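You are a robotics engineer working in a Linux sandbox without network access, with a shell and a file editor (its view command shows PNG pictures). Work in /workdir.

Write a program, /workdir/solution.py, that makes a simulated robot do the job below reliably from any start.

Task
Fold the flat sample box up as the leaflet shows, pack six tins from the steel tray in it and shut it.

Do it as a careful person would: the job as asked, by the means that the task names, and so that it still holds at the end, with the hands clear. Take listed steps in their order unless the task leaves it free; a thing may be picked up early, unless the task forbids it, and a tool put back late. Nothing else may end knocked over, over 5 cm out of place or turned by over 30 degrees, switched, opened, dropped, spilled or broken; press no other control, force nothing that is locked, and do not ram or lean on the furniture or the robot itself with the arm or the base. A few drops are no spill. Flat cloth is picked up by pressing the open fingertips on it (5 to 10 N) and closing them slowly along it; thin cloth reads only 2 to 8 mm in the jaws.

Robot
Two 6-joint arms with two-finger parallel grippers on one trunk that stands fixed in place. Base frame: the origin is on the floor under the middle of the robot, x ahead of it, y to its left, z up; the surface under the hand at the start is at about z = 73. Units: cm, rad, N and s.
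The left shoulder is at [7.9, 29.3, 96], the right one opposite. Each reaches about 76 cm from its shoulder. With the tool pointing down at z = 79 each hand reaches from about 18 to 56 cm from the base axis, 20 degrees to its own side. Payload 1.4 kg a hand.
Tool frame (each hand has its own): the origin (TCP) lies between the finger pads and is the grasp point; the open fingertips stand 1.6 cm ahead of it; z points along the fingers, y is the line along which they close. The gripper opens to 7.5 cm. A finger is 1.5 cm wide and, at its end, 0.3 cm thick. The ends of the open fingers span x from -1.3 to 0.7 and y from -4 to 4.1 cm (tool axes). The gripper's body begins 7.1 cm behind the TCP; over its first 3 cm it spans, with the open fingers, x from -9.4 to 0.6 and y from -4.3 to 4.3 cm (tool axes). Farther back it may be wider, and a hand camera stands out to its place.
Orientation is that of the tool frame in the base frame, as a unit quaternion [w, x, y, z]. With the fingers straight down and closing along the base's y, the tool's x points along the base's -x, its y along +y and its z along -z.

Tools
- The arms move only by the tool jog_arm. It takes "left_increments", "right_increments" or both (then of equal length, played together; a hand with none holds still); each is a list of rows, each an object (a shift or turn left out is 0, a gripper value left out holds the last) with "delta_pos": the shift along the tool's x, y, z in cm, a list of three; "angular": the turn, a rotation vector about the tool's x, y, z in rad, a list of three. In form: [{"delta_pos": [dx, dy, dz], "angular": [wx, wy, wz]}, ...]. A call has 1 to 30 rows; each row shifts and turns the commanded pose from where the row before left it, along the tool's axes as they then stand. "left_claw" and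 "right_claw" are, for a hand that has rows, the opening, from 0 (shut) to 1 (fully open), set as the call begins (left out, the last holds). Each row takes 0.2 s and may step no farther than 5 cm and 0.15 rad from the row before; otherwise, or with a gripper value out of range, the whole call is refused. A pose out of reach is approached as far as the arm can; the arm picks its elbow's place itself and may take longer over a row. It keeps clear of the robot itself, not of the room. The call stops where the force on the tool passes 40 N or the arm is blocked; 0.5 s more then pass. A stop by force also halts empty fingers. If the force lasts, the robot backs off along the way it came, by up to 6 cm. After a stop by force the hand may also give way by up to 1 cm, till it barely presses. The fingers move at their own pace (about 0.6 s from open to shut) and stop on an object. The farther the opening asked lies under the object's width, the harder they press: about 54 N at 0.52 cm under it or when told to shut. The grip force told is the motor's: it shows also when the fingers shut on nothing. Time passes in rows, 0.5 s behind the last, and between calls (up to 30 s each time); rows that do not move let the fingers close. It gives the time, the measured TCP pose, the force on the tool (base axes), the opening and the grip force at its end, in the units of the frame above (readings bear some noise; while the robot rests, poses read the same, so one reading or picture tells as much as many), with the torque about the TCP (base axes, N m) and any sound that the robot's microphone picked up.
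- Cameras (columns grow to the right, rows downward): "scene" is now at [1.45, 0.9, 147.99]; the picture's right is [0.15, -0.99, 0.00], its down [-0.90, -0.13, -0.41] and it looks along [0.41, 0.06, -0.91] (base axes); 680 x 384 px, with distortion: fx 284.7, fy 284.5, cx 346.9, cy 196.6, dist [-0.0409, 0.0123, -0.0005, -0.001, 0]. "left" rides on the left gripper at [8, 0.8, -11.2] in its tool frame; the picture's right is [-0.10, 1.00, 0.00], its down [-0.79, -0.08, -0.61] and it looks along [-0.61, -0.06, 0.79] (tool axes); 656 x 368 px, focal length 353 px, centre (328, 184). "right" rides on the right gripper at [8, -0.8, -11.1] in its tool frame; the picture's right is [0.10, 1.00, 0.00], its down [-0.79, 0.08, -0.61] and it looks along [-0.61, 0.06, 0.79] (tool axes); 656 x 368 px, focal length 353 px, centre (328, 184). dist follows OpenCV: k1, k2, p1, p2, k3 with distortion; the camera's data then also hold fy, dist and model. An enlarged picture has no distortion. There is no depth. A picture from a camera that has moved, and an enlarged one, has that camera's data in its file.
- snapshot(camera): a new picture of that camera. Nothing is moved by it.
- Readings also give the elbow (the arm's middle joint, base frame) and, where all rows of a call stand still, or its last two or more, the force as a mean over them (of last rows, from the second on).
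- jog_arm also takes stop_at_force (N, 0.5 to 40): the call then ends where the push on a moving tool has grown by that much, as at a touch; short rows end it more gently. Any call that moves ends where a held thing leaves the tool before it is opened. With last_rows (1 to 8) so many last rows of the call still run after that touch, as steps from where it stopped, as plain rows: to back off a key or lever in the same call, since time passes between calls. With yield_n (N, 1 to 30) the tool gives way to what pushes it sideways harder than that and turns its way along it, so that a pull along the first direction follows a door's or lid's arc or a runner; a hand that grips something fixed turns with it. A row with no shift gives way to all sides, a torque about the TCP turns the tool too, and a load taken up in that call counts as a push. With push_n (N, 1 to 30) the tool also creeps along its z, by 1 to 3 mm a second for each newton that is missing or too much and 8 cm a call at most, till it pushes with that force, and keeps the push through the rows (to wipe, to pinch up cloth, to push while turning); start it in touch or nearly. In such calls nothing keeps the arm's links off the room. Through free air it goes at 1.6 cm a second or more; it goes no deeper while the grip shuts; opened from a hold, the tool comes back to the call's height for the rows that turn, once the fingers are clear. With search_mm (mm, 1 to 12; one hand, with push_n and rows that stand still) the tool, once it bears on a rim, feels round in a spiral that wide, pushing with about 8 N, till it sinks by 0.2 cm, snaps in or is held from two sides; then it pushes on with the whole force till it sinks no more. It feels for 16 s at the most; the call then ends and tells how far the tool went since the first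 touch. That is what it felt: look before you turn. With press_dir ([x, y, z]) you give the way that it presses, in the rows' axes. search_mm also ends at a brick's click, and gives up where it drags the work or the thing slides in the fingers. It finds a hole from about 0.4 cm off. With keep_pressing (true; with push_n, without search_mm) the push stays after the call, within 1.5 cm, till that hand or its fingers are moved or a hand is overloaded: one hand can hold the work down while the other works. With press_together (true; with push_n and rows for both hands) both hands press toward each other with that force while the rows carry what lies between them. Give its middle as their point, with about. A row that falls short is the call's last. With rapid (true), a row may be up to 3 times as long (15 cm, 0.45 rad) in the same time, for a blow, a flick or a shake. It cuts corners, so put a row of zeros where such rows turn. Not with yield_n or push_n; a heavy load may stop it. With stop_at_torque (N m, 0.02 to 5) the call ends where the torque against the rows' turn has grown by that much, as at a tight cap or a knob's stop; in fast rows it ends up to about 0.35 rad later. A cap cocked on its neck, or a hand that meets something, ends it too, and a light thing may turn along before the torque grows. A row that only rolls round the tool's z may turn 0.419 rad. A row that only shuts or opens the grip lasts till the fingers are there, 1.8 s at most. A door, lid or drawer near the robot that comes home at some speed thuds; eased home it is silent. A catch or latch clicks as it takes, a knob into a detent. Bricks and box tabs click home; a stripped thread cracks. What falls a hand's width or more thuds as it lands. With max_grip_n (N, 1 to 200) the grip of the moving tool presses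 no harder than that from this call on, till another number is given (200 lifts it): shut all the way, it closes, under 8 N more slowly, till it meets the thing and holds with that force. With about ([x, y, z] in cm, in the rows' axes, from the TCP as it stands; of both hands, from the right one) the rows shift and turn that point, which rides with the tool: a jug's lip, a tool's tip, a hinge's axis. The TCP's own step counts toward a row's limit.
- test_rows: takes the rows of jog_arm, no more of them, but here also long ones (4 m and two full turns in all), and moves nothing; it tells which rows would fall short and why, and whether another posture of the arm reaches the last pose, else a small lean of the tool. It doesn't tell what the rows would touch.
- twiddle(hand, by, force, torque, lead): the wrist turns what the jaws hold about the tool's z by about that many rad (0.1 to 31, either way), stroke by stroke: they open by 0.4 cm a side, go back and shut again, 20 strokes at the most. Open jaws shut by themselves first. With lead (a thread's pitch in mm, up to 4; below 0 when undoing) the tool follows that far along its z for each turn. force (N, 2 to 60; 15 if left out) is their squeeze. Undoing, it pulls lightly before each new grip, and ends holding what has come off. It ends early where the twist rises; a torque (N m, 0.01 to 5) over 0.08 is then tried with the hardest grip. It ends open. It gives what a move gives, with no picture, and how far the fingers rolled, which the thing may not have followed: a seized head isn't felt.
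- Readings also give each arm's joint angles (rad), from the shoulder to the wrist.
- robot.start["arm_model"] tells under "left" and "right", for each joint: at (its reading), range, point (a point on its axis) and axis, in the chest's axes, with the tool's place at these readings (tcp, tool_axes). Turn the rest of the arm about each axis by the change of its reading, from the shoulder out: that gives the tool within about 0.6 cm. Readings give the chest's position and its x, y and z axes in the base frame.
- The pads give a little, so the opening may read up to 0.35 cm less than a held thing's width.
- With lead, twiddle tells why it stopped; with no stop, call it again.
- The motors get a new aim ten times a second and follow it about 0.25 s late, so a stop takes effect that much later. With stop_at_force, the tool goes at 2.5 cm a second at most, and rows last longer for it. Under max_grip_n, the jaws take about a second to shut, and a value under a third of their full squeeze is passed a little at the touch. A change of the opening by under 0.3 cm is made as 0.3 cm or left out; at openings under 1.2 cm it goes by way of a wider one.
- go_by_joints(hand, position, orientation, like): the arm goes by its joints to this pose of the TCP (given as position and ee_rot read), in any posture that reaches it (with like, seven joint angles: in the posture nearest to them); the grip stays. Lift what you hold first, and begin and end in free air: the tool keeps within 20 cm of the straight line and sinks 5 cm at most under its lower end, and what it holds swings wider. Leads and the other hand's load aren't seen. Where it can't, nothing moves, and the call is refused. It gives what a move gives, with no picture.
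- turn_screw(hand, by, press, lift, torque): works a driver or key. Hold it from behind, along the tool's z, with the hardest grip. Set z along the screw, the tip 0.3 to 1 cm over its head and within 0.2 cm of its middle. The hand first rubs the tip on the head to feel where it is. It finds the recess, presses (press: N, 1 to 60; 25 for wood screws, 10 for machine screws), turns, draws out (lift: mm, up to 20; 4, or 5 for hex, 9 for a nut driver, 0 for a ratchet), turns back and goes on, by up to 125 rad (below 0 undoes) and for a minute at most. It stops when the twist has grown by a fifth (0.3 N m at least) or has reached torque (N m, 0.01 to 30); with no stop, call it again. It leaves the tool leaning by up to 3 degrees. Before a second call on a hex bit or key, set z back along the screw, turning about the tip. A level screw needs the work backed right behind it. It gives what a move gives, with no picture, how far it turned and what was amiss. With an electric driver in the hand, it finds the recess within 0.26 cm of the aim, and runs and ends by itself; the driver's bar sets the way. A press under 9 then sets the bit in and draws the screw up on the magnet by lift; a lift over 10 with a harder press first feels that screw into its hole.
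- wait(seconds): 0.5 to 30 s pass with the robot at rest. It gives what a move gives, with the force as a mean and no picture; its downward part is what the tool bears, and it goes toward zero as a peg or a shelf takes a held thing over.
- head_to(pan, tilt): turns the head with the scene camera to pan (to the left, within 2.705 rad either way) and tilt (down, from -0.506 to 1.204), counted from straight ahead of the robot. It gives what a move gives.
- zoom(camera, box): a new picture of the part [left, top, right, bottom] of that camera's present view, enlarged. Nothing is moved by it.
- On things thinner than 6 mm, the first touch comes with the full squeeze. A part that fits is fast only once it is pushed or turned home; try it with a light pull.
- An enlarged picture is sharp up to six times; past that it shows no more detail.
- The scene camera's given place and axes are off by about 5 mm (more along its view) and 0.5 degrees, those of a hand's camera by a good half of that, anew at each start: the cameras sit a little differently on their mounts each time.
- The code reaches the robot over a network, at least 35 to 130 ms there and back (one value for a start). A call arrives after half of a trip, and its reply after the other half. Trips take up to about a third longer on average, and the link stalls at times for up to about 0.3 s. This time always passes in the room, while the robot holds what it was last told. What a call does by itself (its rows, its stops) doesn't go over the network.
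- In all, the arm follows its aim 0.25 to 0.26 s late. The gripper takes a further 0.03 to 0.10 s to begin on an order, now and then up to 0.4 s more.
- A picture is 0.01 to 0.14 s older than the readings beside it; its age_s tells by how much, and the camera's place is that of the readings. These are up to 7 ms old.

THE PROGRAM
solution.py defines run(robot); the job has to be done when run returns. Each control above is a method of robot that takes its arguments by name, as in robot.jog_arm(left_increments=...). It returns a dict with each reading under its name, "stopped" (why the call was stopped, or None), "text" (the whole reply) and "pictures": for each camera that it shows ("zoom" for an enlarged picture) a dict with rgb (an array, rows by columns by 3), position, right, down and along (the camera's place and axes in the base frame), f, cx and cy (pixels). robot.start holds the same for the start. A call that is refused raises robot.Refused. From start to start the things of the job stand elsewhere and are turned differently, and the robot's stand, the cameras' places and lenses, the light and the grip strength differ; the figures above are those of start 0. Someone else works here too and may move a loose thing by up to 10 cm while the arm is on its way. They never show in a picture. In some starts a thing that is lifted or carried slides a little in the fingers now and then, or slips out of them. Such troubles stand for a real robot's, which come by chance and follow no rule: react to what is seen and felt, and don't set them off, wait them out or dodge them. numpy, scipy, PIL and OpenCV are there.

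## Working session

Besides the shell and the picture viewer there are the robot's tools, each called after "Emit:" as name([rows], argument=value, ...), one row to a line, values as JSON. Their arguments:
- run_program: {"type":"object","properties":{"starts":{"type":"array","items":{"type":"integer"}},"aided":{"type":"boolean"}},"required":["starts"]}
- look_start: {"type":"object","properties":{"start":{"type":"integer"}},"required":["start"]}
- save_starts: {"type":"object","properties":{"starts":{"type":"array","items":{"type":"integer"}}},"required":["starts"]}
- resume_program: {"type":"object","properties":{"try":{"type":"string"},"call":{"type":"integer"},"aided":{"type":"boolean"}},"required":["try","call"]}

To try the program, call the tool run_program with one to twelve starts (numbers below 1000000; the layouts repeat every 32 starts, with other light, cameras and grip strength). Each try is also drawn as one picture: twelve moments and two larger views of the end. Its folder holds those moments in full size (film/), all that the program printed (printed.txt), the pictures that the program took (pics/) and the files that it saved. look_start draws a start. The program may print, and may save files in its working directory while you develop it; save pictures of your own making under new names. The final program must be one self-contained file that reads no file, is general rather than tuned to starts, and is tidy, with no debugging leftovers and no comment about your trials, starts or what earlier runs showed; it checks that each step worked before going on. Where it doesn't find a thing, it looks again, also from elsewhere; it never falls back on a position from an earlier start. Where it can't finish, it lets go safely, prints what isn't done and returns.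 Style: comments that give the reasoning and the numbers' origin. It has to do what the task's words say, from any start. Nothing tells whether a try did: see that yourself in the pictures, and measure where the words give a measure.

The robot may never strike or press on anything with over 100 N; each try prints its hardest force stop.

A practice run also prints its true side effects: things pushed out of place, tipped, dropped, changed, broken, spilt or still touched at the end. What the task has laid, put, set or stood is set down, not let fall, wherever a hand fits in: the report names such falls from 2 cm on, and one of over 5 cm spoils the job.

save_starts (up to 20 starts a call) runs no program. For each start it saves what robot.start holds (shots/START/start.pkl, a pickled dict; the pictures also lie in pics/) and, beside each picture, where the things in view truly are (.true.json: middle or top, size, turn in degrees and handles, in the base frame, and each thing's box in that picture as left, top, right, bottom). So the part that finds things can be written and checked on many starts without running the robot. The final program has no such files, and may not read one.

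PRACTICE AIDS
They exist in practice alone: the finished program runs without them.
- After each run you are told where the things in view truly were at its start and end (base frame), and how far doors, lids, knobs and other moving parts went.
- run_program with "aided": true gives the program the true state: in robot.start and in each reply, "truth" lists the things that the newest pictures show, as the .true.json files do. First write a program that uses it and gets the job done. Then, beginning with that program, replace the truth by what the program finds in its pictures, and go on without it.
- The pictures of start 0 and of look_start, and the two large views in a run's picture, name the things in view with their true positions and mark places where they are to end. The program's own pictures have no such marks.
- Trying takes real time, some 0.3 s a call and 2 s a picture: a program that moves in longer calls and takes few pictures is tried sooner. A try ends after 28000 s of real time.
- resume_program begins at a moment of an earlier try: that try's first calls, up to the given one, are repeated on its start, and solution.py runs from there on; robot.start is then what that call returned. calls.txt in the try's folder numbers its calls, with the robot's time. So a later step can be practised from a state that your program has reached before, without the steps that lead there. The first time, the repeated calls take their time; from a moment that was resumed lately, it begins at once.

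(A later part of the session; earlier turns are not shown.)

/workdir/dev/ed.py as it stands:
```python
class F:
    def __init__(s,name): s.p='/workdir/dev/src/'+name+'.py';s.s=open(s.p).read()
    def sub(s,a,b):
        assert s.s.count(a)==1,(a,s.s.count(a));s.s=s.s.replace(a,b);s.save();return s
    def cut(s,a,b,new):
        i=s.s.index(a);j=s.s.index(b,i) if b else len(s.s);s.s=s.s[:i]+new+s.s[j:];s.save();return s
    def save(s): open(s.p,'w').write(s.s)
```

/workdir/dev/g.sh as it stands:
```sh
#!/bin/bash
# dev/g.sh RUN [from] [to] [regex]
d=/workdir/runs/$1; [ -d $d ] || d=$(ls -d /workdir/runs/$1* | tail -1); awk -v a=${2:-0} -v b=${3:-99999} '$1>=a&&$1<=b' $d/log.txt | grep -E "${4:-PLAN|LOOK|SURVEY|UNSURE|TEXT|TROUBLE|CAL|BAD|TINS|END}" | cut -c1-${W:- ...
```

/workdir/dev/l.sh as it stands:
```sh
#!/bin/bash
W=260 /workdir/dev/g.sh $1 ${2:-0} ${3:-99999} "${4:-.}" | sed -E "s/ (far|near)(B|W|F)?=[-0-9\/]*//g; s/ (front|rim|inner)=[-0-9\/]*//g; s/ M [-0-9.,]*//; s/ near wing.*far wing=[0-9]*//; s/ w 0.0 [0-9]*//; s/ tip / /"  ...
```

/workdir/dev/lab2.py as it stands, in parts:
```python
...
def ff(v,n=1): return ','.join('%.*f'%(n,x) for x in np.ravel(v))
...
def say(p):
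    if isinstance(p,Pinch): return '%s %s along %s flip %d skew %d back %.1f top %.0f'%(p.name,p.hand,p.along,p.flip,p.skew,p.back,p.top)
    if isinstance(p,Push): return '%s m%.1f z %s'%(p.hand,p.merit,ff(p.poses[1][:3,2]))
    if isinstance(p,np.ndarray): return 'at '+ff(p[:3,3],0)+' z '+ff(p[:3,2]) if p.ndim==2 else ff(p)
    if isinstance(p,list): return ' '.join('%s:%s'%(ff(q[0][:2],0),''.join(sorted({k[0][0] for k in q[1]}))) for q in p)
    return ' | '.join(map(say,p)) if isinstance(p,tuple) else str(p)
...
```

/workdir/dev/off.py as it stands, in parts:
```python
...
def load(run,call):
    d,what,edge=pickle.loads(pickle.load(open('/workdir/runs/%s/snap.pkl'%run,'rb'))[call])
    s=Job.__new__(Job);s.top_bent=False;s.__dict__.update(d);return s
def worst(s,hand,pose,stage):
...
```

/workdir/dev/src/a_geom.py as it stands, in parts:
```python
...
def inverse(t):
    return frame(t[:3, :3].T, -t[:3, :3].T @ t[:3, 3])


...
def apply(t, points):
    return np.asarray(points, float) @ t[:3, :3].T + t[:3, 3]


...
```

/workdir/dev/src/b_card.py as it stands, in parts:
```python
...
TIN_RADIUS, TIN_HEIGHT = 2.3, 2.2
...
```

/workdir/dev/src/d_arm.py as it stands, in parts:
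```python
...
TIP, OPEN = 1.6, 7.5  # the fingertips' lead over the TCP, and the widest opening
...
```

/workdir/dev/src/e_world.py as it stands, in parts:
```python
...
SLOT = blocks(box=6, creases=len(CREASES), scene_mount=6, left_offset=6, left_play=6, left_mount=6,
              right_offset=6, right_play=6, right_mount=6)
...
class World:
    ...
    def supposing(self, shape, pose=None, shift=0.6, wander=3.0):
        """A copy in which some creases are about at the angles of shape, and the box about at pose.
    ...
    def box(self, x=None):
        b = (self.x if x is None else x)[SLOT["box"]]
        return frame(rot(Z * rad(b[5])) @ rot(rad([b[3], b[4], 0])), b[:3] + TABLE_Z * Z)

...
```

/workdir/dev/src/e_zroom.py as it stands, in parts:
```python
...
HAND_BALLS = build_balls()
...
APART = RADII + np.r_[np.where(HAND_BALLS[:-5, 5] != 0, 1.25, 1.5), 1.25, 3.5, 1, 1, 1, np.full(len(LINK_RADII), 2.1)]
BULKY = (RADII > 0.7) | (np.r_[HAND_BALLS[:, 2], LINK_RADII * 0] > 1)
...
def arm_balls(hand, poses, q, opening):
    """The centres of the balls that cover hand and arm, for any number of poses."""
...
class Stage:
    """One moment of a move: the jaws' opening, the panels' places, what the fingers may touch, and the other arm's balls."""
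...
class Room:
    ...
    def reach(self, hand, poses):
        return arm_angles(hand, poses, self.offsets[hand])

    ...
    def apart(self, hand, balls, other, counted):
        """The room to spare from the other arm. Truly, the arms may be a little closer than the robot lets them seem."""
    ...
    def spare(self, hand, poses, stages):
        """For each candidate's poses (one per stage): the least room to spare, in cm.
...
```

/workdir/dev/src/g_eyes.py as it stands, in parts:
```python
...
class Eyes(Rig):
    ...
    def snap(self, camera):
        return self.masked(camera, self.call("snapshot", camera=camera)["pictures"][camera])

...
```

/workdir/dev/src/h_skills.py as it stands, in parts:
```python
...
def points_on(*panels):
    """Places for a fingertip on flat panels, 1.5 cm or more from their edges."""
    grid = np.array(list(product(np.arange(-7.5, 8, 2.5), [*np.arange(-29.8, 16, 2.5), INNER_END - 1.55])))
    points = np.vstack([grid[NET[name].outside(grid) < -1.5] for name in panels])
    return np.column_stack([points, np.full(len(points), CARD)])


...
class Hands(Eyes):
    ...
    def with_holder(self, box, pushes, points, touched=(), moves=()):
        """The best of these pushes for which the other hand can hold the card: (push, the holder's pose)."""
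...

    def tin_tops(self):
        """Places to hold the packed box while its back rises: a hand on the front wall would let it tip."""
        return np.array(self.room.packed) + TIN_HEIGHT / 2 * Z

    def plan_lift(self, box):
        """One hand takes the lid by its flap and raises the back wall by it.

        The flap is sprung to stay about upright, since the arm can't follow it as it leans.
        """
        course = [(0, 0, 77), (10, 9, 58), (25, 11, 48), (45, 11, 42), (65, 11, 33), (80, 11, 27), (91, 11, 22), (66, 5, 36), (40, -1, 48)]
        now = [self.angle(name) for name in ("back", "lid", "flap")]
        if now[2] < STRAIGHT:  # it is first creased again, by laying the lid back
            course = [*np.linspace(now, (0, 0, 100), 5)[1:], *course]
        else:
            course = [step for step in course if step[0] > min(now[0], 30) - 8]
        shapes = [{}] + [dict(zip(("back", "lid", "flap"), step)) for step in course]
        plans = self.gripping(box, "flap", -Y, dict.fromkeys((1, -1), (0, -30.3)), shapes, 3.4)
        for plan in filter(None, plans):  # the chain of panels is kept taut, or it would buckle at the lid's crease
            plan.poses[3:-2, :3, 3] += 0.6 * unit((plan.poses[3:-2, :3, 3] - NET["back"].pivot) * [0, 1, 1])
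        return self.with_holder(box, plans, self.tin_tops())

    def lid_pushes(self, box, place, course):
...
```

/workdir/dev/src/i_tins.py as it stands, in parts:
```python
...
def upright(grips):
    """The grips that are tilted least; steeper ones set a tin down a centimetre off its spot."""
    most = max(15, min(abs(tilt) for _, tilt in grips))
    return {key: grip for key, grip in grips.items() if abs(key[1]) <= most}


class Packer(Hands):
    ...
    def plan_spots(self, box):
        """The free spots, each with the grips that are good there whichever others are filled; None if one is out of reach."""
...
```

```bash
cd /workdir; cat > dev/t.py <<'E'
exec(open('/workdir/dev/ed.py').read())
h=F('h_skills')
h.sub('''    def tin_tops(self):
        """Places to hold the packed box while its back rises: a hand on the front wall would let it tip."""
        return np.array(self.room.packed) + TIN_HEIGHT / 2 * Z

''','')
h.sub('''        return self.with_holder(box, plans, self.tin_tops())
''','''        # The other hand presses on the floor, or on a tin that stands there: held by its front wall, the box would tip.
        return self.with_holder(box, plans, np.array(self.room.packed) + TIN_HEIGHT / 2 * Z if self.room.packed else points_on("floor"))
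''')
E
python3 dev/t.py; cat > dev/t2.py <<'E'
exec(open('/workdir/dev/off.py').read())
import time
for run in sys.argv[1:]:
    S=pickle.load(open('/workdir/runs/%s/snap.pkl'%run,'rb'))
    k=[k for k in S if pickle.loads(S[k])[1].startswith('packing')][0]
    s=load(run,k);box=s.world.box();t=time.time()
    p=s.plan_lift(box);print(run,ff(s.world.x[SLOT['box']][[0,1,5]],0),'LIFT',say(p) if p else None,'%.1fs'%(time.time()-t))
    def sp():
        r=s.plan_spots(box)
        return r and ' '.join('%s:%s'%(ff(q[0][:2],0),'%s%d/%.1f'%(lambda u:max(((k[0][0],k[1],v[0]) for k,v in u.items()),key=lambda e:e[2]))(upright(q[1]))) for q in r)
    print('   flat  ',sp())
    s.world=s.world.supposing({'back':38,'lid':0,'flap':47},box)
    print('   raised',sp())
E
(python3 dev/t2.py 074_start98 074_start100 074_start103 074_start109 074_start110 074_start112 > /tmp/a.txt 2>&1 & python3 dev/t2.py 074_start116 074_start117 074_start122 074_start123 074_start126 074_start127 > /tmp/b.txt 2>&1; wait); cat /tmp/a.txt /tmp/b.txt
```

```text
074_start98 39,-24,3 LIFT None 0.5s
   flat   6,-3:r-28/-0.4 0,-3:r0/0.2 -6,-3:r0/0.2 6,3:r-28/-0.5 0,3:r0/-0.1 -6,3:r0/-0.1
   raised 6,-3:r-28/-0.4 0,-3:r0/0.2 -6,-3:r0/0.2 6,3:r-28/-0.5 0,3:r0/-0.1 -6,3:r0/-0.1
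074_start100 43,-21,5 LIFT None 0.3s
   flat   6,-3:r-28/-0.5 0,-3:r0/0.2 -6,-3:r0/0.2 6,3:r-28/-0.5 0,3:r0/-0.1 -6,3:r0/-0.1
   raised 6,-3:r-28/-0.5 0,-3:r0/0.2 -6,-3:r0/0.2 6,3:r-28/-0.5 0,3:r0/-0.1 -6,3:r0/-0.1
074_start103 43,-21,6 LIFT None 0.3s
   flat   False
   raised False
074_start109 41,-21,5 LIFT None 0.5s
   flat   6,-3:r-28/-0.5 0,-3:r0/0.2 -6,-3:r0/0.2 6,3:r-28/-0.5 0,3:r0/-0.1 -6,3:r0/-0.1
   raised 6,-3:r-28/-0.5 0,-3:r0/0.2 -6,-3:r0/0.2 6,3:r-28/-0.5 0,3:r0/-0.1 -6,3:r0/-0.1
074_start110 40,-22,1 LIFT None 0.3s
   flat   6,-3:r-15/-0.3 0,-3:r0/0.2 -6,-3:r0/0.1 6,3:r-28/-0.5 0,3:r0/-0.1 -6,3:r0/-0.1
   raised 6,-3:r-15/-0.3 0,-3:r0/0.2 -6,-3:r0/0.1 6,3:r-28/-0.5 0,3:r0/-0.1 -6,3:r0/-0.1
074_start112 41,-24,3 LIFT None 0.5s
   flat   6,-3:r-28/-0.5 0,-3:r0/0.2 -6,-3:r0/0.1 6,3:r-28/-0.5 0,3:r0/-0.1 -6,3:r0/-0.1
   raised 6,-3:r-28/-0.5 0,-3:r0/0.2 -6,-3:r0/0.1 6,3:r-28/-0.5 0,3:r0/-0.1 -6,3:r0/-0.1
074_start116 43,-22,5 LIFT None 0.3s
   flat   6,-3:r-28/-0.5 0,-3:r0/0.2 -6,-3:r0/0.2 6,3:r-28/-0.5 0,3:r0/-0.1 -6,3:r0/-0.1
   raised 6,-3:r-28/-0.5 0,-3:r0/0.2 -6,-3:r0/0.2 6,3:r-28/-0.5 0,3:r0/-0.1 -6,3:r0/-0.1
074_start117 40,-23,4 LIFT None 0.5s
   flat   6,-3:r-28/-0.5 0,-3:r0/0.2 -6,-3:r0/0.1 6,3:r-28/-0.5 0,3:r0/-0.1 -6,3:r0/-0.1
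   raised 6,-3:r-28/-0.5 0,-3:r0/0.2 -6,-3:r0/0.1 6,3:r-28/-0.5 0,3:r0/-0.1 -6,3:r0/-0.1
074_start122 41,-21,1 LIFT None 0.5s
   flat   6,-3:r-15/-0.3 0,-3:r0/0.2 -6,-3:r0/0.2 6,3:r-28/-0.5 0,3:r0/-0.1 -6,3:r0/-0.1
   raised 6,-3:r-15/-0.3 0,-3:r0/0.2 -6,-3:r0/0.2 6,3:r-28/-0.5 0,3:r0/-0.1 -6,3:r0/-0.1
074_start123 44,-21,6 LIFT None 0.2s
   flat   6,-3:r-28/-0.5 0,-3:r0/0.2 -6,-3:r0/0.2 6,3:r-28/-0.6 0,3:r0/-0.1 -6,3:r0/-0.1
   raised 6,-3:r-28/-0.5 0,-3:r0/0.2 -6,-3:r0/0.2 6,3:r-28/-0.6 0,3:r0/-0.1 -6,3:r0/-0.1
074_start126 40,-19,2 LIFT None 0.4s
   flat   6,-3:r-15/-0.3 0,-3:r0/0.2 -6,-3:r0/0.2 6,3:r-28/-0.5 0,3:r0/-0.1 -6,3:r0/-0.1
   raised 6,-3:r-15/-0.3 0,-3:r0/0.2 -6,-3:r0/0.2 6,3:r-28/-0.5 0,3:r0/-0.1 -6,3:r0/-0.1
074_start127 40,-20,5 LIFT None 0.2s
   flat   6,-3:r-28/-0.5 0,-3:r0/0.2 -6,-3:r0/0.2 6,3:r-28/-0.5 0,3:r0/-0.1 -6,3:r0/-0.1
   raised 6,-3:r-28/-0.5 0,-3:r0/0.2 -6,-3:r0/0.2 6,3:r-28/-0.5 0,3:r0/-0.1 -6,3:r0/-0.1
```

```bash
cd /workdir; cat dev/fake.py; for r in 074_start100 074_start117 074_start123; do echo == $r; n=$(grep -m1 'STEP shutting' runs/$r/log.txt | cut -d' ' -f1); dev/l.sh $r $n 9999 'PLAN|SURVEY|check|STEP'; done
```

```text
import sys,os,pickle,glob,time,json
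os.makedirs('/tmp/fk%s'%sys.argv[1],exist_ok=True);os.chdir('/tmp/fk%s'%sys.argv[1])
os.environ['OMP_NUM_THREADS']=os.environ['OPENBLAS_NUM_THREADS']='1'
exec(''.join(open(f).read() for f in sorted(glob.glob('/workdir/dev/src/*.py')))+open('/workdir/dev/lab2.py').read())
exec(open('/workdir/dev/why.py').read())
EDGE={**dict.fromkeys((0,11,16,21,24),20),**dict.fromkeys((1,2,5,8,9,10,15,17,22,30),25),**dict.fromkeys((6,12,13,14,18,19,23,25,26,28),30),**dict.fromkeys((3,4,7,20,27,29,31),35)}
def layout(n):
    T=[t for f in glob.glob('/workdir/shots/%d/pics/*.true.json'%n) for d in [json.load(open(f))] for t in (d if isinstance(d,list) else d['things'])]
    b=[t for t in T if t['name']=='flat sample box'][0];tins=[np.array(c) for c in {tuple(t['centre']) for t in T if t['name']=='tin'}]
    tray,c=find_tray(tins);assert c==len(tins)>=3,(n,c,len(tins))
    return frame(rot(Z*rad(b['yaw']+180)),[*b['centre'][:2],73]),tray
class Fake:
    class Refused(Exception): pass
    def __init__(s,n):
        s.start=pickle.load(open('/workdir/shots/%d/start.pkl'%n,'rb'));s.r={k:v for k,v in s.start.items() if k!='pictures'};s.r['text']='';s.T={h:read_pose(s.r,h) for h in HANDS}
    def jog_arm(s,**k):
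        r=s.r=dict(s.r,text='')
        for h in HANDS:
            for row in k.get(h+'_increments',[]):
                s.T[h]=s.T[h]@frame(rot(row['angular']),row['delta_pos']);r['t']+=0.2
                if arm_angles(h,s.T[h])[1]<-0.03: r['text']='out of reach';log('REACH',h,ff(arm_angles(h,s.T[h])[0],2))
            r[h+'_position']=s.T[h][:3,3].tolist();r[h+'_ee_rot']=np.roll(Rotation.from_matrix(s.T[h][:3,:3]).as_quat(),1).tolist()
            r[h+'_joint angles']=np.insert(arm_angles(h,s.T[h])[0],2,0).tolist();r[h+'_wrist_force']=[0,0,0]
            if h+'_claw' in k: r[h+'_grip_width']=round(max(7.5*k[h+'_claw'],4.5 if h in JOB.carrying or k.get('max_grip_n')==45 else 0.27 if k.get('max_grip_n') in (25,30,200) else 0),2)
        return r
def make(n):
    global JOB
    RNG=np.random.default_rng(n+int(os.environ.get('SEED',0))*100)
    B,tray=layout(n);s=JOB=Job(Fake(n));s.world.put_box(B,0.1);s.room.put_edge(EDGE[n]+RNG.uniform(-0.5,1));s.room.put_tray(tray);s.room.loose=list(apply(tray,TRAY_SLOTS))
    x=max(EDGE[n]+35,place_cuts(panel_frames({},B),slice(None))[0][:,0].max()+1.5);s.room.standing=[Slab([(x,B[1,3]-28),(x+20,B[1,3]-38),(x+20,B[1,3]+17),(x,B[1,3]+14)],73,100)]
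    for h in HANDS:
        s.room.offsets[h]=rad(RNG.normal([0,-1,1,-3,0,2*SIGN[h]],[1.2,1,1,2.2,1.5,2]));s.room.astray[h]=RNG.normal(0,[1,1.2,0.7])
    def look(h=None):
        sh_=dict(s.shapes[0])
        if 'rim' in sh_ and len(sh_)==2: r=10.5 if s.angle('rim','inner')<5 else 16.5;sh_={'rim':.78*r,'inner':.22*r}
        for k in SIDES:
            if sh_.get(k,0)>78 and s.clicks<2 and 'front' not in sh_: sh_[k]=80
        if sh_.get('flap',0)>46 and len(sh_)==1: sh_={'flap':48}
        s.world=s.world.supposing(sh_);s.shapes=[{}]
    def survey():
        for h in HANDS: s.park(h)
        look();s.first_sight=True
    def bear(h,pose,at,force,split=None):
        s.play({h:[s.command(h,pose,-force*Z,at)]},4);s.play({h:[s.command(h,pose)]},40);s.last[h+'_wrist_force']=[0,0,13];return pose
    s.look=look;s.survey=survey;s.check=lambda h,*a:None;s.snap=lambda h:None;s.bear_down=bear;s.note_packed=lambda v:0;s.tins_near=lambda v,m,r,*k:[m];
    def rat(*a): s.clicks+=2*(n%2)
    sq=s.squeeze
    def sq2(p): sq(p);s.clicks=2
    s.ratchet=rat;s.squeeze=sq2
    s.calibrated=set(HANDS);f=s.force;s.force=lambda h:np.array([0,0,13. if h in s.held else 0])
    return s
class Stuck(BaseException): pass
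import signal
def alarm(*a): raise Stuck('slow')
signal.signal(signal.SIGALRM,alarm)
@wrap(Hands,'arrange')
def _(old,s,planner):
    signal.alarm(int(os.environ.get('SLOW',45)))
    try: return old(s,planner)
    except Trouble as e:
        if "can't reach" in str(e): raise Stuck('unreachable')
        raise
    finally: signal.alarm(0)
if __name__=='__main__':
  for n in map(int,sys.argv[2:]):
    LOG=open('log%d.txt'%n,'w');NC[0]=0;s=make(n);t=time.time();res='OK';B=s.world.box()
    sys.stdout=LOG
    try:
        for st in s.steps(): s.pursue(*st)
        for h in HANDS: s.park(h)
    except (Unfinished,Stuck) as e: res='FAIL %s %s'%(e,st[0]);os.makedirs('/workdir/runs/fk%d'%n,exist_ok=True);pickle.dump({0:pickle.dumps((state(s),0,0))},open('/workdir/runs/fk%d/snap.pkl'%n,'wb'))
    sys.stdout=sys.__stdout__;LOG.flush();L=open('log%d.txt'%n).read().split('\n')
    print(n,'e',EDGE[n],ff([*B[:2,3],deg(yaw_of(B))],0),res,NC[0],'calls %ds'%(time.time()-t),[l.split()[2][0]+l.split()[3][0]+l.split()[-1] for l in L if 'PLAN drag' in l or 'PLAN slide' in l],sorted({l for l in L if l.startswith('While')}),flush=True)
== 074_start100
763 STEP shutting the lid t=1176 real=2161
763 PLAN right m-0.5 z 0.2,0.2,-1.0 | at -1,3,4 z 0.3,-0.6,-0.7
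766 check l 122/139 w0/240 s109 box 43.2,-20.9,5.6  flap=54
773 check r 55/62 w0/205 s49 box 43.1,-21.0,4.9  flap=55
787 SURVEY  216/230 w0/520 s207 box 43.2,-20.7,5.9  back=38 flap=47
787 STEP shutting the lid t=1224 real=2262
787 PLAN right m-0.4 z 0.3,0.7,-0.7 | at -0,8,7 z -0.1,-0.7,-0.7 | left m0.3 z 0.3,-0.2,-1.0
789 check l 80/85 w0/164 s76 box 43.4,-21.2,5.6  back=38 flap=47
796 check r 33/37 w2/56 s28 box 43.1,-21.4,5.9  back=38 flap=47
806 check l 50/56 w3/88 s44 box 43.3,-21.2,5.3  back=90 lid=58 flap=47
828 SURVEY  91/102 w0/159 s85 r62 box 43.2,-20.6,5.7  back=89 lid=93 flap=87
828 STEP shutting the lid t=1279 real=2379
828 PLAN right | at 0,5,6 z 0.0,0.0,-1.0
830 check r BAD 13/14 w20/89 s1 box 43.2,-20.6,5.7  back=89 lid=93 flap=87
840 SURVEY  87/100 w0/159 s80 box 43.2,-20.6,5.7  back=89 lid=93 flap=87
== 074_start117
625 STEP shutting the lid t=945 real=1666
625 PLAN right m0.2 z 0.0,0.2,-1.0 | at -1,3,4 z 0.3,-0.6,-0.7
628 check l 117/131 w0/232 s106 box 39.7,-23.1,4.5  flap=57
635 check r 60/62 w0/250 s57 box 39.5,-23.2,4.4  flap=57
649 SURVEY  221/236 w0/535 s212 r-99 box 39.7,-23.1,5.0  back=39 flap=48
649 STEP shutting the lid t=994 real=1746
649 PLAN right m-0.8 z 0.5,0.7,-0.5 | at 3,8,7 z -0.1,-0.7,-0.7 | left m0.1 z -0.0,-0.3,-1.0
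651 check l 89/97 w0/318 s83 box 39.7,-23.2,5.1  back=39 flap=47
658 check r 30/32 w1/40 s27 box 39.7,-23.4,5.4  back=39 flap=46
668 check l 53/59 w5/86 s45 box 39.7,-22.8,3.8  back=89 lid=59 flap=46
689 SURVEY  89/100 w0/165 s83 r77 box 39.9,-22.4,4.8  back=88 lid=93 flap=87
689 STEP shutting the lid t=1051 real=1846
689 PLAN right | at 0,4,7 z 0.0,-0.0,-1.0
691 check r BAD 14/15 w20/90 s2 box 39.9,-22.4,4.8  back=88 lid=93 flap=87
700 SURVEY  97/109 w0/164 s90 box 39.9,-22.4,4.8  back=89 lid=93 flap=87
== 074_start123
904 STEP shutting the lid t=1368 real=2445
904 PLAN slide right at 10,0,4 z -0.0,0.0,-1.0 | at 10,0,8 z -0.0,0.0,-1.0 to 44.0,-21.0,-1.0
906 check r 29/34 w3/132 s22 box 44.1,-20.7,5.8  flap=55
914 SURVEY  235/252 w0/529 s225 box 43.6,-21.7,-0.5  flap=55
915 PLAN right m-0.5 z 0.2,0.2,-1.0 | at -5,3,4 z 0.3,-0.6,-0.7
918 check l 96/105 w3/198 s87 box 43.7,-21.8,0.3  flap=55
925 check r 46/47 w1/213 s44 box 43.6,-21.3,-0.4  flap=55
938 SURVEY  217/233 w1/530 s207 r-115 box 43.5,-21.7,-0.8  back=38 flap=47
938 STEP shutting the lid t=1428 real=2545
938 PLAN right m-0.4 z 0.3,0.7,-0.7 | at 0,8,7 z 0.0,-0.7,-0.7 | left m-0.8 z 0.5,-0.3,-0.8
940 check l 100/104 w0/340 s96 box 43.6,-21.6,-0.0  back=38 flap=47
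948 check r 36/39 w0/61 s33 box 43.5,-21.8,-0.8  back=38 flap=47
958 check l 87/92 w0/175 s83 box 43.7,-21.5,-0.2  back=89 lid=55 flap=46
978 SURVEY  101/111 w1/162 s96 r51 box 43.7,-22.0,2.2  back=89 lid=93 flap=87
978 STEP shutting the lid t=1486 real=2633
978 PLAN right | at 0,5,6 z 0.0,0.0,-1.0
980 check r BAD 14/14 w25/92 s1 box 43.7,-22.0,2.2  back=89 lid=93 flap=87
991 SURVEY  105/114 w2/163 s100 box 43.7,-22.0,2.1  back=89 lid=93 flap=87
```

```bash
cd /workdir; cat dev/src/e_zroom.py; cat > dev/t2.py <<'E'
exec(open('/workdir/dev/off.py').read())
import time
for run in sys.argv[1:]:
    S=pickle.load(open('/workdir/runs/%s/snap.pkl'%run,'rb'))
    k=[k for k in S if pickle.loads(S[k])[1].startswith('packing')][0]
    s=load(run,k);box=s.world.box();t=time.time()
    old=s.choose
    def choose(hand,poses,stages,cost,batch=250):
        r=old(hand,poses,stages,cost,batch)
        if stages[0].other is not None:
            q,room=s.room.reach(hand,poses);ok=np.flatnonzero(room.min(1)>0.05);print(hand,'reachable',len(ok),'of',len(poses),'result',r)
            sp=s.room.spare(hand,poses[ok],stages)
            for i in ok[np.argsort(-sp)[:5]]:
                e=np.array([s.room.spare(hand,poses[[i]][:,[j]],[st])[0] for j,st in enumerate(stages)]);j=e.argmin();T=inverse(box)@poses[i,1]
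                print('  ',ff(apply(T,TIP*Z)),'z',ff(T[:3,2],2),'x',ff(T[:3,0],2),np.round(e,1),j,worst(s,hand,poses[i,j],stages[j]))
        else: print(hand,r)
        return r
    s.choose=choose
    p=s.plan_lift(box);print(run,ff(s.world.x[SLOT['box']][[0,1,5]],0),'LIFT',say(p) if p else None,'%.1fs'%(time.time()-t))
E
python3 dev/t2.py 074_start98 074_start100 074_start126
```

```text
# ---------------------------------------------------------------- keeping clear
def finger_section(z):
    """A finger's slanted edge (x) and its thickness at this z."""
    zs, slanted, _, thick = np.array(FINGER[::-1]).T
    return np.interp(z, zs, slanted), np.interp(z, zs, thick)


def build_balls():
    """Balls that cover the hand: x, y, z, radius, room to keep, and which jaw carries them (or 0)."""
    balls = []
    for z in (1.45, 0.9, 0.3, -0.4, -1.2, -2.1, -3.1, -4.3, -5.6):
        slanted, thick = finger_section(z)
        radius = thick / 2
        for x in np.linspace(slanted + radius, 0.7 - radius, 2 + int((0.7 - slanted) / max(1.0, thick))):
            balls += [(x, side * radius, z, radius, 0.25 + 0.05 * (1.6 - z), side) for side in (1, -1)]
    balls += [(x, y, -8.3, 1.9, 0.8, 0) for x in (-7.6, -5.3, -3.1, -0.9) for y in (-3, 0, 3)]
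    balls += [(-4.4, 0, -12.5, 3.4, 1.2, 0), (-4.4, 0, -16.6, 4.3, 1.5, 0), (8.1, 0, -12.4, 3.5, 1.2, 0),
              (1, 0, -13.5, 1.7, 1.2, 0), (4, 0, -13.5, 1.7, 1.2, 0)]
    return np.array(balls)


HAND_BALLS = build_balls()
LINK_RADII = np.array([6, 6, 6, 6.5, 5.5, 5, 5, 5, 5])
RADII = np.r_[HAND_BALLS[:, 3], LINK_RADII]
KEEP = np.r_[HAND_BALLS[:, 4], np.full(len(LINK_RADII), 1.5)]
ON_FINGER = np.r_[HAND_BALLS[:, 5] != 0, np.zeros(len(LINK_RADII), bool)]
AT_TIP = np.r_[HAND_BALLS[:, 2] > 0, np.zeros(len(LINK_RADII), bool)]
ON_HAND = np.arange(len(RADII)) < len(HAND_BALLS)
# The robot stops its arms well short of each other and of its body; test_rows tells by how much.
APART = RADII + np.r_[np.where(HAND_BALLS[:-5, 5] != 0, 1.25, 1.5), 1.25, 3.5, 1, 1, 1, np.full(len(LINK_RADII), 2.1)]
BULKY = (RADII > 0.7) | (np.r_[HAND_BALLS[:, 2], LINK_RADII * 0] > 1)
PLATE_FRONT, PLATE_TOP = 16.5, 91  # of the plate that carries the arms
BODY_MARGIN = 1.7  # by the readings, and beyond the room that the hand keeps from all else
ROBOT_BODY = [Slab([(-20, -52), (PLATE_FRONT, -52), (PLATE_FRONT, 52), (-20, 52)], 82.5, PLATE_TOP),
              Slab([(-8, -8), (8, -8), (8, 8), (-8, 8)], 0, 160)]  # the trunk and the head's mast


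def arm_balls(hand, poses, q, opening):
    """The centres of the balls that cover hand and arm, for any number of poses."""
    local = HAND_BALLS[:, :3] + np.outer(HAND_BALLS[:, 5], Y) * opening / 2
    on_hand = np.einsum("...ij,nj->...ni", poses[..., :3, :3], local) + poses[..., None, :3, 3]
    out = np.stack([np.cos(q[..., 0]), SIGN[hand] * np.sin(q[..., 0]), 0 * q[..., 0]], -1)
    shoulder = arm_base(hand) + SHOULDER_OUT * out + SHOULDER_Z * Z
    lean, slope = q[..., 1:2], q[..., 1:2] + q[..., 2:3] - FOREARM_BEND
    elbow = shoulder + UPPER_ARM * (np.sin(lean) * out + np.cos(lean) * Z)
    wrist = elbow + FOREARM * (np.sin(slope) * out + np.cos(slope) * Z)
    links = [shoulder + t * (elbow - shoulder) for t in (0.25, 0.5, 0.75, 1)] + [elbow + t * (wrist - elbow) for t in np.linspace(0.2, 1, 5)]
    return np.concatenate([on_hand, np.stack(links, -2)], -2)


class Stage:
    """One moment of a move: the jaws' opening, the panels' places, what the fingers may touch, and the other arm's balls."""

    def __init__(self, opening, frames, touched=(), other=None):
        self.opening, self.frames, self.touched, self.other = opening, frames, touched, other


BEST_PLACE = (41, -21, 6)  # x, y and yaw at which the arms' kinematics allow every step


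class Room:
    """The table's front edge and the things that stand about."""

    def __init__(self):
        self.put_edge(0)
        self.offsets = dict.fromkeys(HANDS, np.zeros(6))  # of the arms' joints
        self.astray = dict.fromkeys(HANDS, np.zeros(3))  # by how much the robot misplaces each hand over the box
        self.leniency = 0.0  # how much of the room to keep from the card and the table's edge is waived
        self.tray, self.tray_parts, self.standing = None, [], []
        self.loose = []  # the middles of the tins that are yet to be packed
        self.packed = []  # and of those that are, in the box frame

    def put_edge(self, edge):
        self.edge, self.table = edge, Slab([(edge, -150), (200, -150), (200, 150), (edge, 150)], 0, TABLE_Z)

    def put_tray(self, pose):
        """The tray measures 24 by 16 cm, and its rim is 1.2 cm high."""
        def slab(x, y, height):
            return Slab(apply(pose, box_corners(x, y, (0,))[[0, 1, 3, 2]])[:, :2], TABLE_Z, TABLE_Z + height)

        self.tray, self.tray_parts = pose, [slab((-12, 12), (-8, 8), TRAY_FLOOR)]
        for s in (1, -1):
            self.tray_parts += [slab((11.6 * s, 12 * s), (-8, 8), 1.2), slab((-12, 12), (7.6 * s, 8 * s), 1.2)]

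    def obstacles(self):
        return [*self.standing, *self.tray_parts, *map(Drum, self.loose)]

    def margin(self, frames):
        """By how much the box would lie safely on the table like this, and clear of the other things."""
        outline = place_cuts(frames, np.arange(0, len(CUT_PANEL), 4))[0]
        floor = apply(frames["floor"], [[0, 0, 0], [0, -6, 0]])  # the lid draws the weight 6 cm back
        edge = self.edge - 2 * self.leniency
        return min(floor[0, 0] - edge - 6, floor[1, 0] - edge - 3, *(slab.distance(outline).min() for slab in self.obstacles()))

    def places(self, yaws):
        """Poses for the box on the table, beginning with those where both hands reach it best. Farther out they come sparser."""
        grid = np.array(list(product(np.arange(30.5, 51, 1.5), np.arange(-33, 4, 1.5), yaws)))
        away = np.linalg.norm((grid - BEST_PLACE) / [2, 2.5, 9], axis=1)
        away += 1.5 * np.maximum(away - 2, 0) * np.any((grid[:, :2] - grid[0, :2]) % 3, axis=1)
        return [frame(rot(Z * rad(yaw)), [x, y, TABLE_Z]) for x, y, yaw in grid[np.argsort(away)]]

    def reach(self, hand, poses):
        return arm_angles(hand, poses, self.offsets[hand])

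    def clearance(self, hand, poses, q, stage):
        """The least room to spare round the arm at each of these poses, in cm."""
        balls = arm_balls(hand, poses, q, stage.opening)
        gaps = np.where(ON_FINGER & ("table" in stage.touched), 9, self.table.distance(balls))
        for slab in self.obstacles():
            gaps = np.minimum(gaps, slab.distance(balls))
        for middle in self.packed:
            gap = Drum(apply(stage.frames["floor"], middle)).distance(balls)
            gaps = np.minimum(gaps, np.where(AT_TIP & ("tin" in stage.touched), 9, gap))
        for slab, (shift, margin) in product(ROBOT_BODY, ((0, 0.5), (self.astray[hand], BODY_MARGIN))):
            gaps = np.minimum(gaps, np.where(ON_HAND, slab.distance(balls + shift) - margin, 99))
        for name, panel in NET.items():
            gap = panel.distance(apply(inverse(stage.frames[name]), balls)) + self.leniency
            gaps = np.minimum(gaps, np.where(ON_FINGER & (name in stage.touched), 9, gap))
        return np.minimum((gaps - RADII - KEEP).min(1), self.apart(hand, balls, stage.other, BULKY))

    def apart(self, hand, balls, other, counted):
        """The room to spare from the other arm. Truly, the arms may be a little closer than the robot lets them seem."""
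        least = np.full(len(balls), np.inf)
        if other is not None and len(balls):
            theirs = other.reshape(-1, len(RADII), 3)[:, counted]
            for shift, slack in ((0, 1.0), (self.astray[hand] - self.astray[OTHER[hand]], 0)):
                gaps = cdist(balls[:, counted].reshape(-1, 3) + shift, theirs.reshape(-1, 3)) - np.tile(APART[counted], len(theirs))
                least = np.minimum(least, (gaps.min(1).reshape(len(balls), -1) - APART[counted]).min(1) + slack)
        return least

    def spare(self, hand, poses, stages):
        """For each candidate's poses (one per stage): the least room to spare, in cm.

        A twentieth of a radian to a joint's limit counts as a centimetre.
        """
        q, room = self.reach(hand, poses)
        steady = np.abs(np.diff(q, axis=1)).max((1, 2), initial=0) < 2.5
        spare = np.where(steady, 20 * room.min(1) - 1, -9.0)
        for k, stage in enumerate(stages):
            if stage.other is not None:  # a quick test with the biggest balls rules most out
                spare = np.minimum(spare, self.apart(hand, arm_balls(hand, poses[:, k], q[:, k], stage.opening), stage.other, RADII > 3))
        for k, stage in enumerate(stages):
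            live = np.flatnonzero(spare > 0)
            spare[live] = np.minimum(spare[live], self.clearance(hand, poses[live, k], q[live, k], stage))
        return spare


def leanings(tilts, bearings=12, rolls=12):
    """Tool orientations: each tilt from straight down, toward every bearing, at every roll."""
    down = np.diag([-1.0, 1, -1])
    return np.array([rot(rad(tilt) * np.array([np.cos(b), np.sin(b), 0])) @ rot(Z * roll) @ down
                     for tilt in tilts for b in np.linspace(0, 2 * np.pi, bearings if tilt else 1, endpoint=False)
                     for roll in np.linspace(0, 2 * np.pi, rolls, endpoint=False)])


def slant(turns):
    return np.arccos(-turns[..., 2, 2].clip(-1, 1))


def frames_of(turns, places):
    poses = np.zeros(np.broadcast_shapes(turns.shape[:-2], np.shape(places)[:-1]) + (4, 4))
    poses[..., :3, :3], poses[..., :3, 3], poses[..., 3, 3] = turns, places, 1
    return poses


def finger_edges(opening, sides=(1, -1)):
    """Points along the four long edges of the fingers, in the tool frame."""
    z = np.arange(1.6, -6.2, -0.25)
    slanted, thick = finger_section(z)
    return np.vstack([np.column_stack([x, side * (opening / 2 + y), z])
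                      for side in sides for x in (slanted, 0 * z + 0.7) for y in (0 * z, thick)])


def touching(turns, place, name, point, face, opening=0.0, sides=(1, -1)):
    """Tool poses with the fingertips at a point of a panel, drawn back till they just touch it.

    Place is the panel's frame, and face is 1 for its upper face and -1 for its underside.
    Also gives how far up the finger the touch may come, if angles are off by 5 degrees.
    """
    tip = np.array([0, np.mean(sides) * (opening / 2 + 0.14), TIP])
    local = finger_edges(opening, sides) - tip
    edges = local @ np.swapaxes(place[:3, :3].T @ turns, 1, 2) + [*point, 0]
    depths = np.where(NET[name].outside(edges) < 0, -face * edges[..., 2], -9)
    up = -local[(depths - 0.09 * local[:, 2]).argmax(1), 2]
    seat = np.array([*point, CARD * (face > 0)]) + np.outer(face * np.maximum(depths.max(1), 0), Z)
    return frames_of(turns, apply(place, seat) - turns @ tip), up
left None
right (np.float64(0.11707671435178058), np.int64(5))
left reachable 721 of 9660 result None
   5.6,0.0,0.7 z 0.31,-0.60,-0.74 x -0.94,-0.06,-0.33 [-0.  -1.5 -1.5 -1.5 -1.5 -1.5 -1.5 -1.5] 1 [(-1.51, 'rim', [8.1, -12.4, 0.0]), (-1.36, 'front', [8.1, -12.4, 0.0])]
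   -2.2,2.2,0.8 z -0.03,-0.67,-0.74 x -0.68,0.56,-0.47 [-0.  -1.2 -1.2 -1.2 -1.2 -1.2 -1.2 -1.2] 1 [(-1.21, 'rim', [-0.4, -5.6, 1.0]), (-1.07, 'inner', [-0.4, -5.6, 1.0])]
   -2.0,5.0,0.8 z 0.56,-0.36,-0.74 x -0.46,0.61,-0.65 [-0.  -1.2 -1.2 -1.2 -1.2 -1.2 -1.2 -1.2] 1 [(-1.19, 'rim', [-0.2, -4.3, 1.0]), (-1.17, 'inner', [-0.0, -3.1, 1.0])]
   -7.0,3.0,0.8 z 0.67,-0.03,-0.74 x -0.56,-0.68,-0.47 [-0.  -3.5 -3.5 -3.5 -3.5 -3.5 -3.5 -3.5] 1 [(-1.6, 'plate', [8.1, -12.4, 0.0]), (-1.3, 'near', [-0.0, -3.1, -1.0])]
   -5.3,-2.8,0.6 z -0.02,-0.50,-0.87 x -0.74,-0.58,0.35 [-0. -2. -2. -2. -2. -2. -2. -2.] 1 [(-2.0, 'front', [-7.6, -8.3, 0.0]), (-1.94, 'rim', [-7.6, -8.3, 0.0])]
074_start98 39,-24,3 LIFT None 1.1s
left None
right (np.float64(-0.43615362853951734), np.int64(7))
left reachable 496 of 8280 result None
   -1.8,3.0,0.5 z 0.41,-0.29,-0.87 x -0.74,-0.66,-0.13 [-0.  -1.2 -1.2 -1.2 -1.2 -1.2 -1.2 -1.2] 1 [(-1.22, 'front', [-4.2, -3.1, 1.0]), (-1.21, 'inner', [-3.2, -3.1, 1.0])]
   -5.4,-2.9,0.6 z 0.28,-0.61,-0.74 x 0.80,0.58,-0.17 [-0.  -1.5 -1.5 -1.5 -1.5 -1.5 -1.5 -1.5] 1 [(-1.55, 'near', [-2.7, -4.3, -1.0]), (0.12, 'inner', [-0.9, -8.3, 0.0])]
   -1.9,0.4,0.6 z 0.55,-0.39,-0.74 x 0.72,0.68,0.17 [-0.  -1.9 -1.9 -1.9 -1.9 -1.9 -1.9 -1.9] 1 [(-1.92, 'near', [-0.9, -8.3, 0.0]), (-1.16, 'inner', [-0.9, -8.3, 0.0])]
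   -1.9,-0.0,0.7 z 0.28,-0.61,-0.74 x -0.94,-0.02,-0.33 [-0.  -1.1 -1.1 -1.1 -1.1 -1.1 -1.1 -1.1] 1 [(-1.12, 'rim', [-0.9, -8.3, 0.0]), (-1.11, 'front', [8.1, -12.4, 0.0])]
   5.2,4.7,0.8 z 0.28,-0.61,-0.74 x -0.54,0.54,-0.65 [-0.  -1.2 -1.2 -1.2 -1.2 -1.2 -1.2 -1.2] 1 [(-1.25, 'inner', [-0.0, -3.1, -1.0]), (-1.19, 'rim', [-0.2, -4.3, -1.0])]
074_start100 43,-21,5 LIFT None 0.5s
left None
right (np.float64(-0.29063561459782306), np.int64(7))
left reachable 1155 of 9660 result None
   -7.0,5.5,0.8 z 0.67,-0.02,-0.74 x -0.55,-0.69,-0.47 [-0.  -2.6 -2.6 -2.6 -2.6 -2.6 -2.6 -2.6] 1 [(-1.35, 'plate', [8.1, -12.4, 0.0]), (-1.3, 'near', [-0.0, -3.1, -1.0])]
   5.2,4.7,0.8 z 0.32,-0.59,-0.74 x 0.14,0.80,-0.58 [-0.  -1.4 -1.4 -1.4 -1.4 -1.4 -1.4 -1.4] 1 [(-1.41, 'front', [-0.2, -4.3, -1.0]), (-1.26, 'rim', [-0.2, -4.3, -1.0])]
   -4.4,-2.0,0.6 z 0.57,-0.35,-0.74 x -0.67,-0.72,-0.17 [-0.  -1.3 -1.3 -1.3 -1.3 -1.3 -1.3 -1.3] 1 [(-1.28, 'near', [-0.9, -8.3, 0.0]), (-1.03, 'rim', [-5.3, -8.3, 0.0])]
   -5.3,4.6,0.6 z -0.02,-0.50,-0.87 x 0.73,0.59,-0.35 [-0.1 -1.3 -1.3 -1.3 -1.3 -1.3 -1.3 -1.3] 1 [(-1.33, 'near front ear', [-0.0, -3.1, -1.0]), (-1.1, 'inner', [-1.1, -3.1, -1.0])]
   -7.7,4.7,0.6 z -0.26,-0.43,-0.87 x -0.66,-0.57,0.48 [-0.1 -1.5 -1.5 -1.5 -1.5 -1.5 -1.5 -1.5] 1 [(-1.54, 'rim', [-1.4, -4.3, -1.0]), (-1.29, 'near front ear', [-2.1, -3.1, -1.0])]
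074_start126 40,-19,2 LIFT None 0.9s
```

```bash
cd /workdir; cat > dev/t2.py <<'E'
exec(open('/workdir/dev/off.py').read())
import time
for run in sys.argv[1:]:
    S=pickle.load(open('/workdir/runs/%s/snap.pkl'%run,'rb'))
    k=[k for k in S if pickle.loads(S[k])[1].startswith('packing')][0]
    s=load(run,k);box=s.world.box();t=time.time()
    old=s.choose;SW=[]
    sw=s.sweep
    def sweep(b,p):
        r=sw(b,p);SW[:]=[r,p];return r
    s.sweep=sweep
    def choose(hand,poses,stages,cost,batch=250):
        r=old(hand,poses,stages,cost,batch)
        if stages[0].other is not None:
            q,room=s.room.reach(hand,poses);ok=np.flatnonzero(room.min(1)>0.05)
            sp=s.room.spare(hand,poses[ok],[Stage(0,st.frames,st.touched) for st in stages]);ok,sp=ok[sp>0],sp[sp>0];print(len(ok),'clear of card')
            balls=arm_balls(hand,poses[ok,1],q[ok,1],0)
            ap=np.array([s.room.apart(hand,balls,o[None],BULKY) for o in SW[0]]).T
            for i in np.argsort(-ap.min(1))[:4]:
                T=inverse(box)@poses[ok[i],1];j=ap[i].argmin()
                g=cdist(balls[i],SW[0][j])-APART[:,None]-APART;a,b=np.unravel_index(g.argmin(),g.shape)
                print('  ',ff(apply(T,TIP*Z)),'z',ff(T[:3,2],2),'x',ff(T[:3,0],2),'%.1f'%sp[i],np.round(ap[i],1),ff(HAND_BALLS[a,:3]) if a<len(HAND_BALLS) else 'link',ff(HAND_BALLS[b,:3]) if b<len(HAND_BALLS) else 'link')
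            print([ff(p[:3,3],0)+' '+ff(p[:3,2],1)+' '+ff(p[:3,0],1) for p in SW[1].poses[[1,4,6,8,9]]])
        return r
    s.choose=choose
    p=s.plan_lift(box);print(run,ff(s.world.x[SLOT['box']][[0,1,5]],0),'LIFT',say(p) if p else None,'%.1fs'%(time.time()-t))
E
python3 dev/t2.py 074_start98 074_start100 074_start126 074_start109
```

```text
34 clear of card
   -4.4,-5.0,0.7 z 0.31,-0.60,-0.74 x -0.94,-0.06,-0.33 0.1 [11.8 11.6 11.7 12.1 12.6 12.4  8.6  4.9  1.5  9.6 12.6 12.7] link 8.1,0.0,-12.4
   -2.3,-0.3,0.8 z 0.31,-0.60,-0.74 x 0.15,0.80,-0.58 0.2 [10.8 10.6 10.6 10.8 10.9 10.8  9.5  5.4  1.3 10.3 10.9 11. ] link 8.1,0.0,-12.4
   4.6,-2.9,0.6 z 0.31,-0.60,-0.74 x 0.77,0.61,-0.17 0.3 [13.6 13.4 13.3 13.4 13.4 12.4  8.2  4.5  1.3  9.1 13.3 13.4] link -0.9,3.0,-8.3
   -5.0,-0.3,0.8 z -0.03,-0.67,-0.74 x 0.04,0.74,-0.67 1.0 [14.1 13.9 14.  14.4 14.5 14.1  9.   4.3  1.1 10.1 14.4 14.5] link 8.1,0.0,-12.4
['0,-29,3 0.0,0.2,-1.0 -1.0,-0.0,0.0', '0,-25,14 0.0,0.1,-1.0 -1.0,-0.0,0.0', '0,-12,22 -0.0,-0.3,-0.9 -1.0,-0.0,0.0', '0,-3,22 -0.0,-0.6,-0.8 -1.0,-0.0,0.0', '-0,-13,22 -0.0,-0.3,-1.0 -1.0,-0.0,0.0']
074_start98 39,-24,3 LIFT None 0.9s
37 clear of card
   -4.8,-0.3,0.8 z 0.28,-0.61,-0.74 x -0.54,0.54,-0.65 0.2 [16.5 16.2 16.2 16.4 16.5 13.9  9.3  4.4  1.2 10.4 16.5 16.6] link 8.1,0.0,-12.4
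   -2.4,-0.3,0.8 z 0.28,-0.61,-0.74 x 0.19,0.79,-0.58 0.2 [15.4 15.1 15.1 15.4 15.5 13.4  8.8  4.3  0.5  9.9 15.5 15.5] link 8.1,0.0,-12.4
   -4.4,-5.0,0.7 z 0.28,-0.61,-0.74 x -0.94,-0.02,-0.33 0.9 [15.1 14.9 14.9 15.3 15.7 13.4  7.9  3.6  0.5  9.  15.8 15.9] link -0.9,3.0,-8.3
   0.1,-0.3,0.8 z 0.28,-0.61,-0.74 x 0.19,0.79,-0.58 0.5 [17.3 16.9 16.8 17.3 17.4 13.2  8.1  3.4  0.3  9.2 16.2 17.4] link 8.1,0.0,-12.4
['-0,-29,3 0.2,0.2,-1.0 -1.0,0.0,-0.2', '0,-25,14 0.2,0.1,-1.0 -1.0,0.0,-0.2', '0,-12,22 0.2,-0.3,-0.9 -1.0,-0.1,-0.2', '0,-3,22 0.2,-0.5,-0.8 -1.0,-0.1,-0.2', '0,-13,22 0.2,-0.3,-0.9 -1.0,-0.1,-0.2']
074_start100 43,-21,5 LIFT None 0.6s
85 clear of card
   -4.4,-5.0,0.7 z 0.32,-0.59,-0.74 x -0.94,-0.08,-0.33 0.7 [15.4 15.1 15.1 15.5 15.7 13.4  8.   3.8  0.7  9.  15.7 15.8] link 8.1,0.0,-12.4
   -7.5,-5.0,0.5 z -0.02,-0.67,-0.74 x -1.00,0.03,-0.00 0.4 [15.6 15.3 15.3 15.6 15.7 14.5  9.2  4.  -0.1 10.2 15.7 15.8] link -0.9,3.0,-8.3
   4.6,-2.9,0.6 z 0.32,-0.59,-0.74 x 0.76,0.63,-0.17 0.4 [17.5 17.2 17.1 17.3 15.8 12.5  7.5  3.5 -0.1  8.5 14.2 15.3] link -0.9,3.0,-8.3
   -1.9,-5.0,0.7 z 0.32,-0.59,-0.74 x -0.94,-0.08,-0.33 0.5 [16.6 16.3 16.3 16.7 16.9 13.   7.5  3.2 -0.6  8.5 16.1 17.1] link -0.9,3.0,-8.3
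['0,-29,3 0.2,0.2,-1.0 -1.0,0.0,-0.2', '0,-25,14 0.2,0.1,-1.0 -1.0,0.0,-0.2', '0,-12,22 0.2,-0.3,-0.9 -1.0,-0.1,-0.2', '-0,-3,22 0.2,-0.5,-0.8 -1.0,-0.1,-0.2', '0,-13,22 0.2,-0.3,-0.9 -1.0,-0.1,-0.2']
074_start126 40,-19,2 LIFT None 1.0s
55 clear of card
   -4.8,-0.3,0.8 z 0.28,-0.61,-0.74 x -0.54,0.54,-0.65 0.2 [15.2 15.  14.9 15.2 15.3 14.1  9.5  4.8  1.4 10.6 15.2 15.3] link 8.1,0.0,-12.4
   -7.5,-0.3,0.8 z -0.06,-0.67,-0.74 x 0.07,0.74,-0.67 0.0 [15.2 15.  15.  15.4 15.8 14.5  9.4  4.6  1.  10.5 16.  16.1] link 8.1,0.0,-12.4
   0.1,-0.3,0.8 z 0.28,-0.61,-0.74 x 0.18,0.79,-0.58 0.6 [16.  15.8 15.8 16.  16.2 13.4  8.3  3.7  0.8  9.4 16.  16.1] link 8.1,0.0,-12.4
   -4.4,-5.0,0.7 z 0.28,-0.61,-0.74 x -0.94,-0.03,-0.33 0.8 [14.5 14.3 14.3 14.7 15.1 13.6  8.2  4.1  0.8  9.2 15.2 15.3] link -0.9,3.0,-8.3
['0,-29,3 0.2,0.2,-1.0 -1.0,0.0,-0.2', '-0,-25,14 0.2,0.1,-1.0 -1.0,0.0,-0.2', '0,-12,22 0.2,-0.3,-0.9 -1.0,-0.1,-0.2', '-0,-3,22 0.2,-0.5,-0.8 -1.0,-0.1,-0.2', '0,-13,22 0.2,-0.3,-0.9 -1.0,-0.1,-0.2']
074_start109 41,-21,5 LIFT None 0.9s
```

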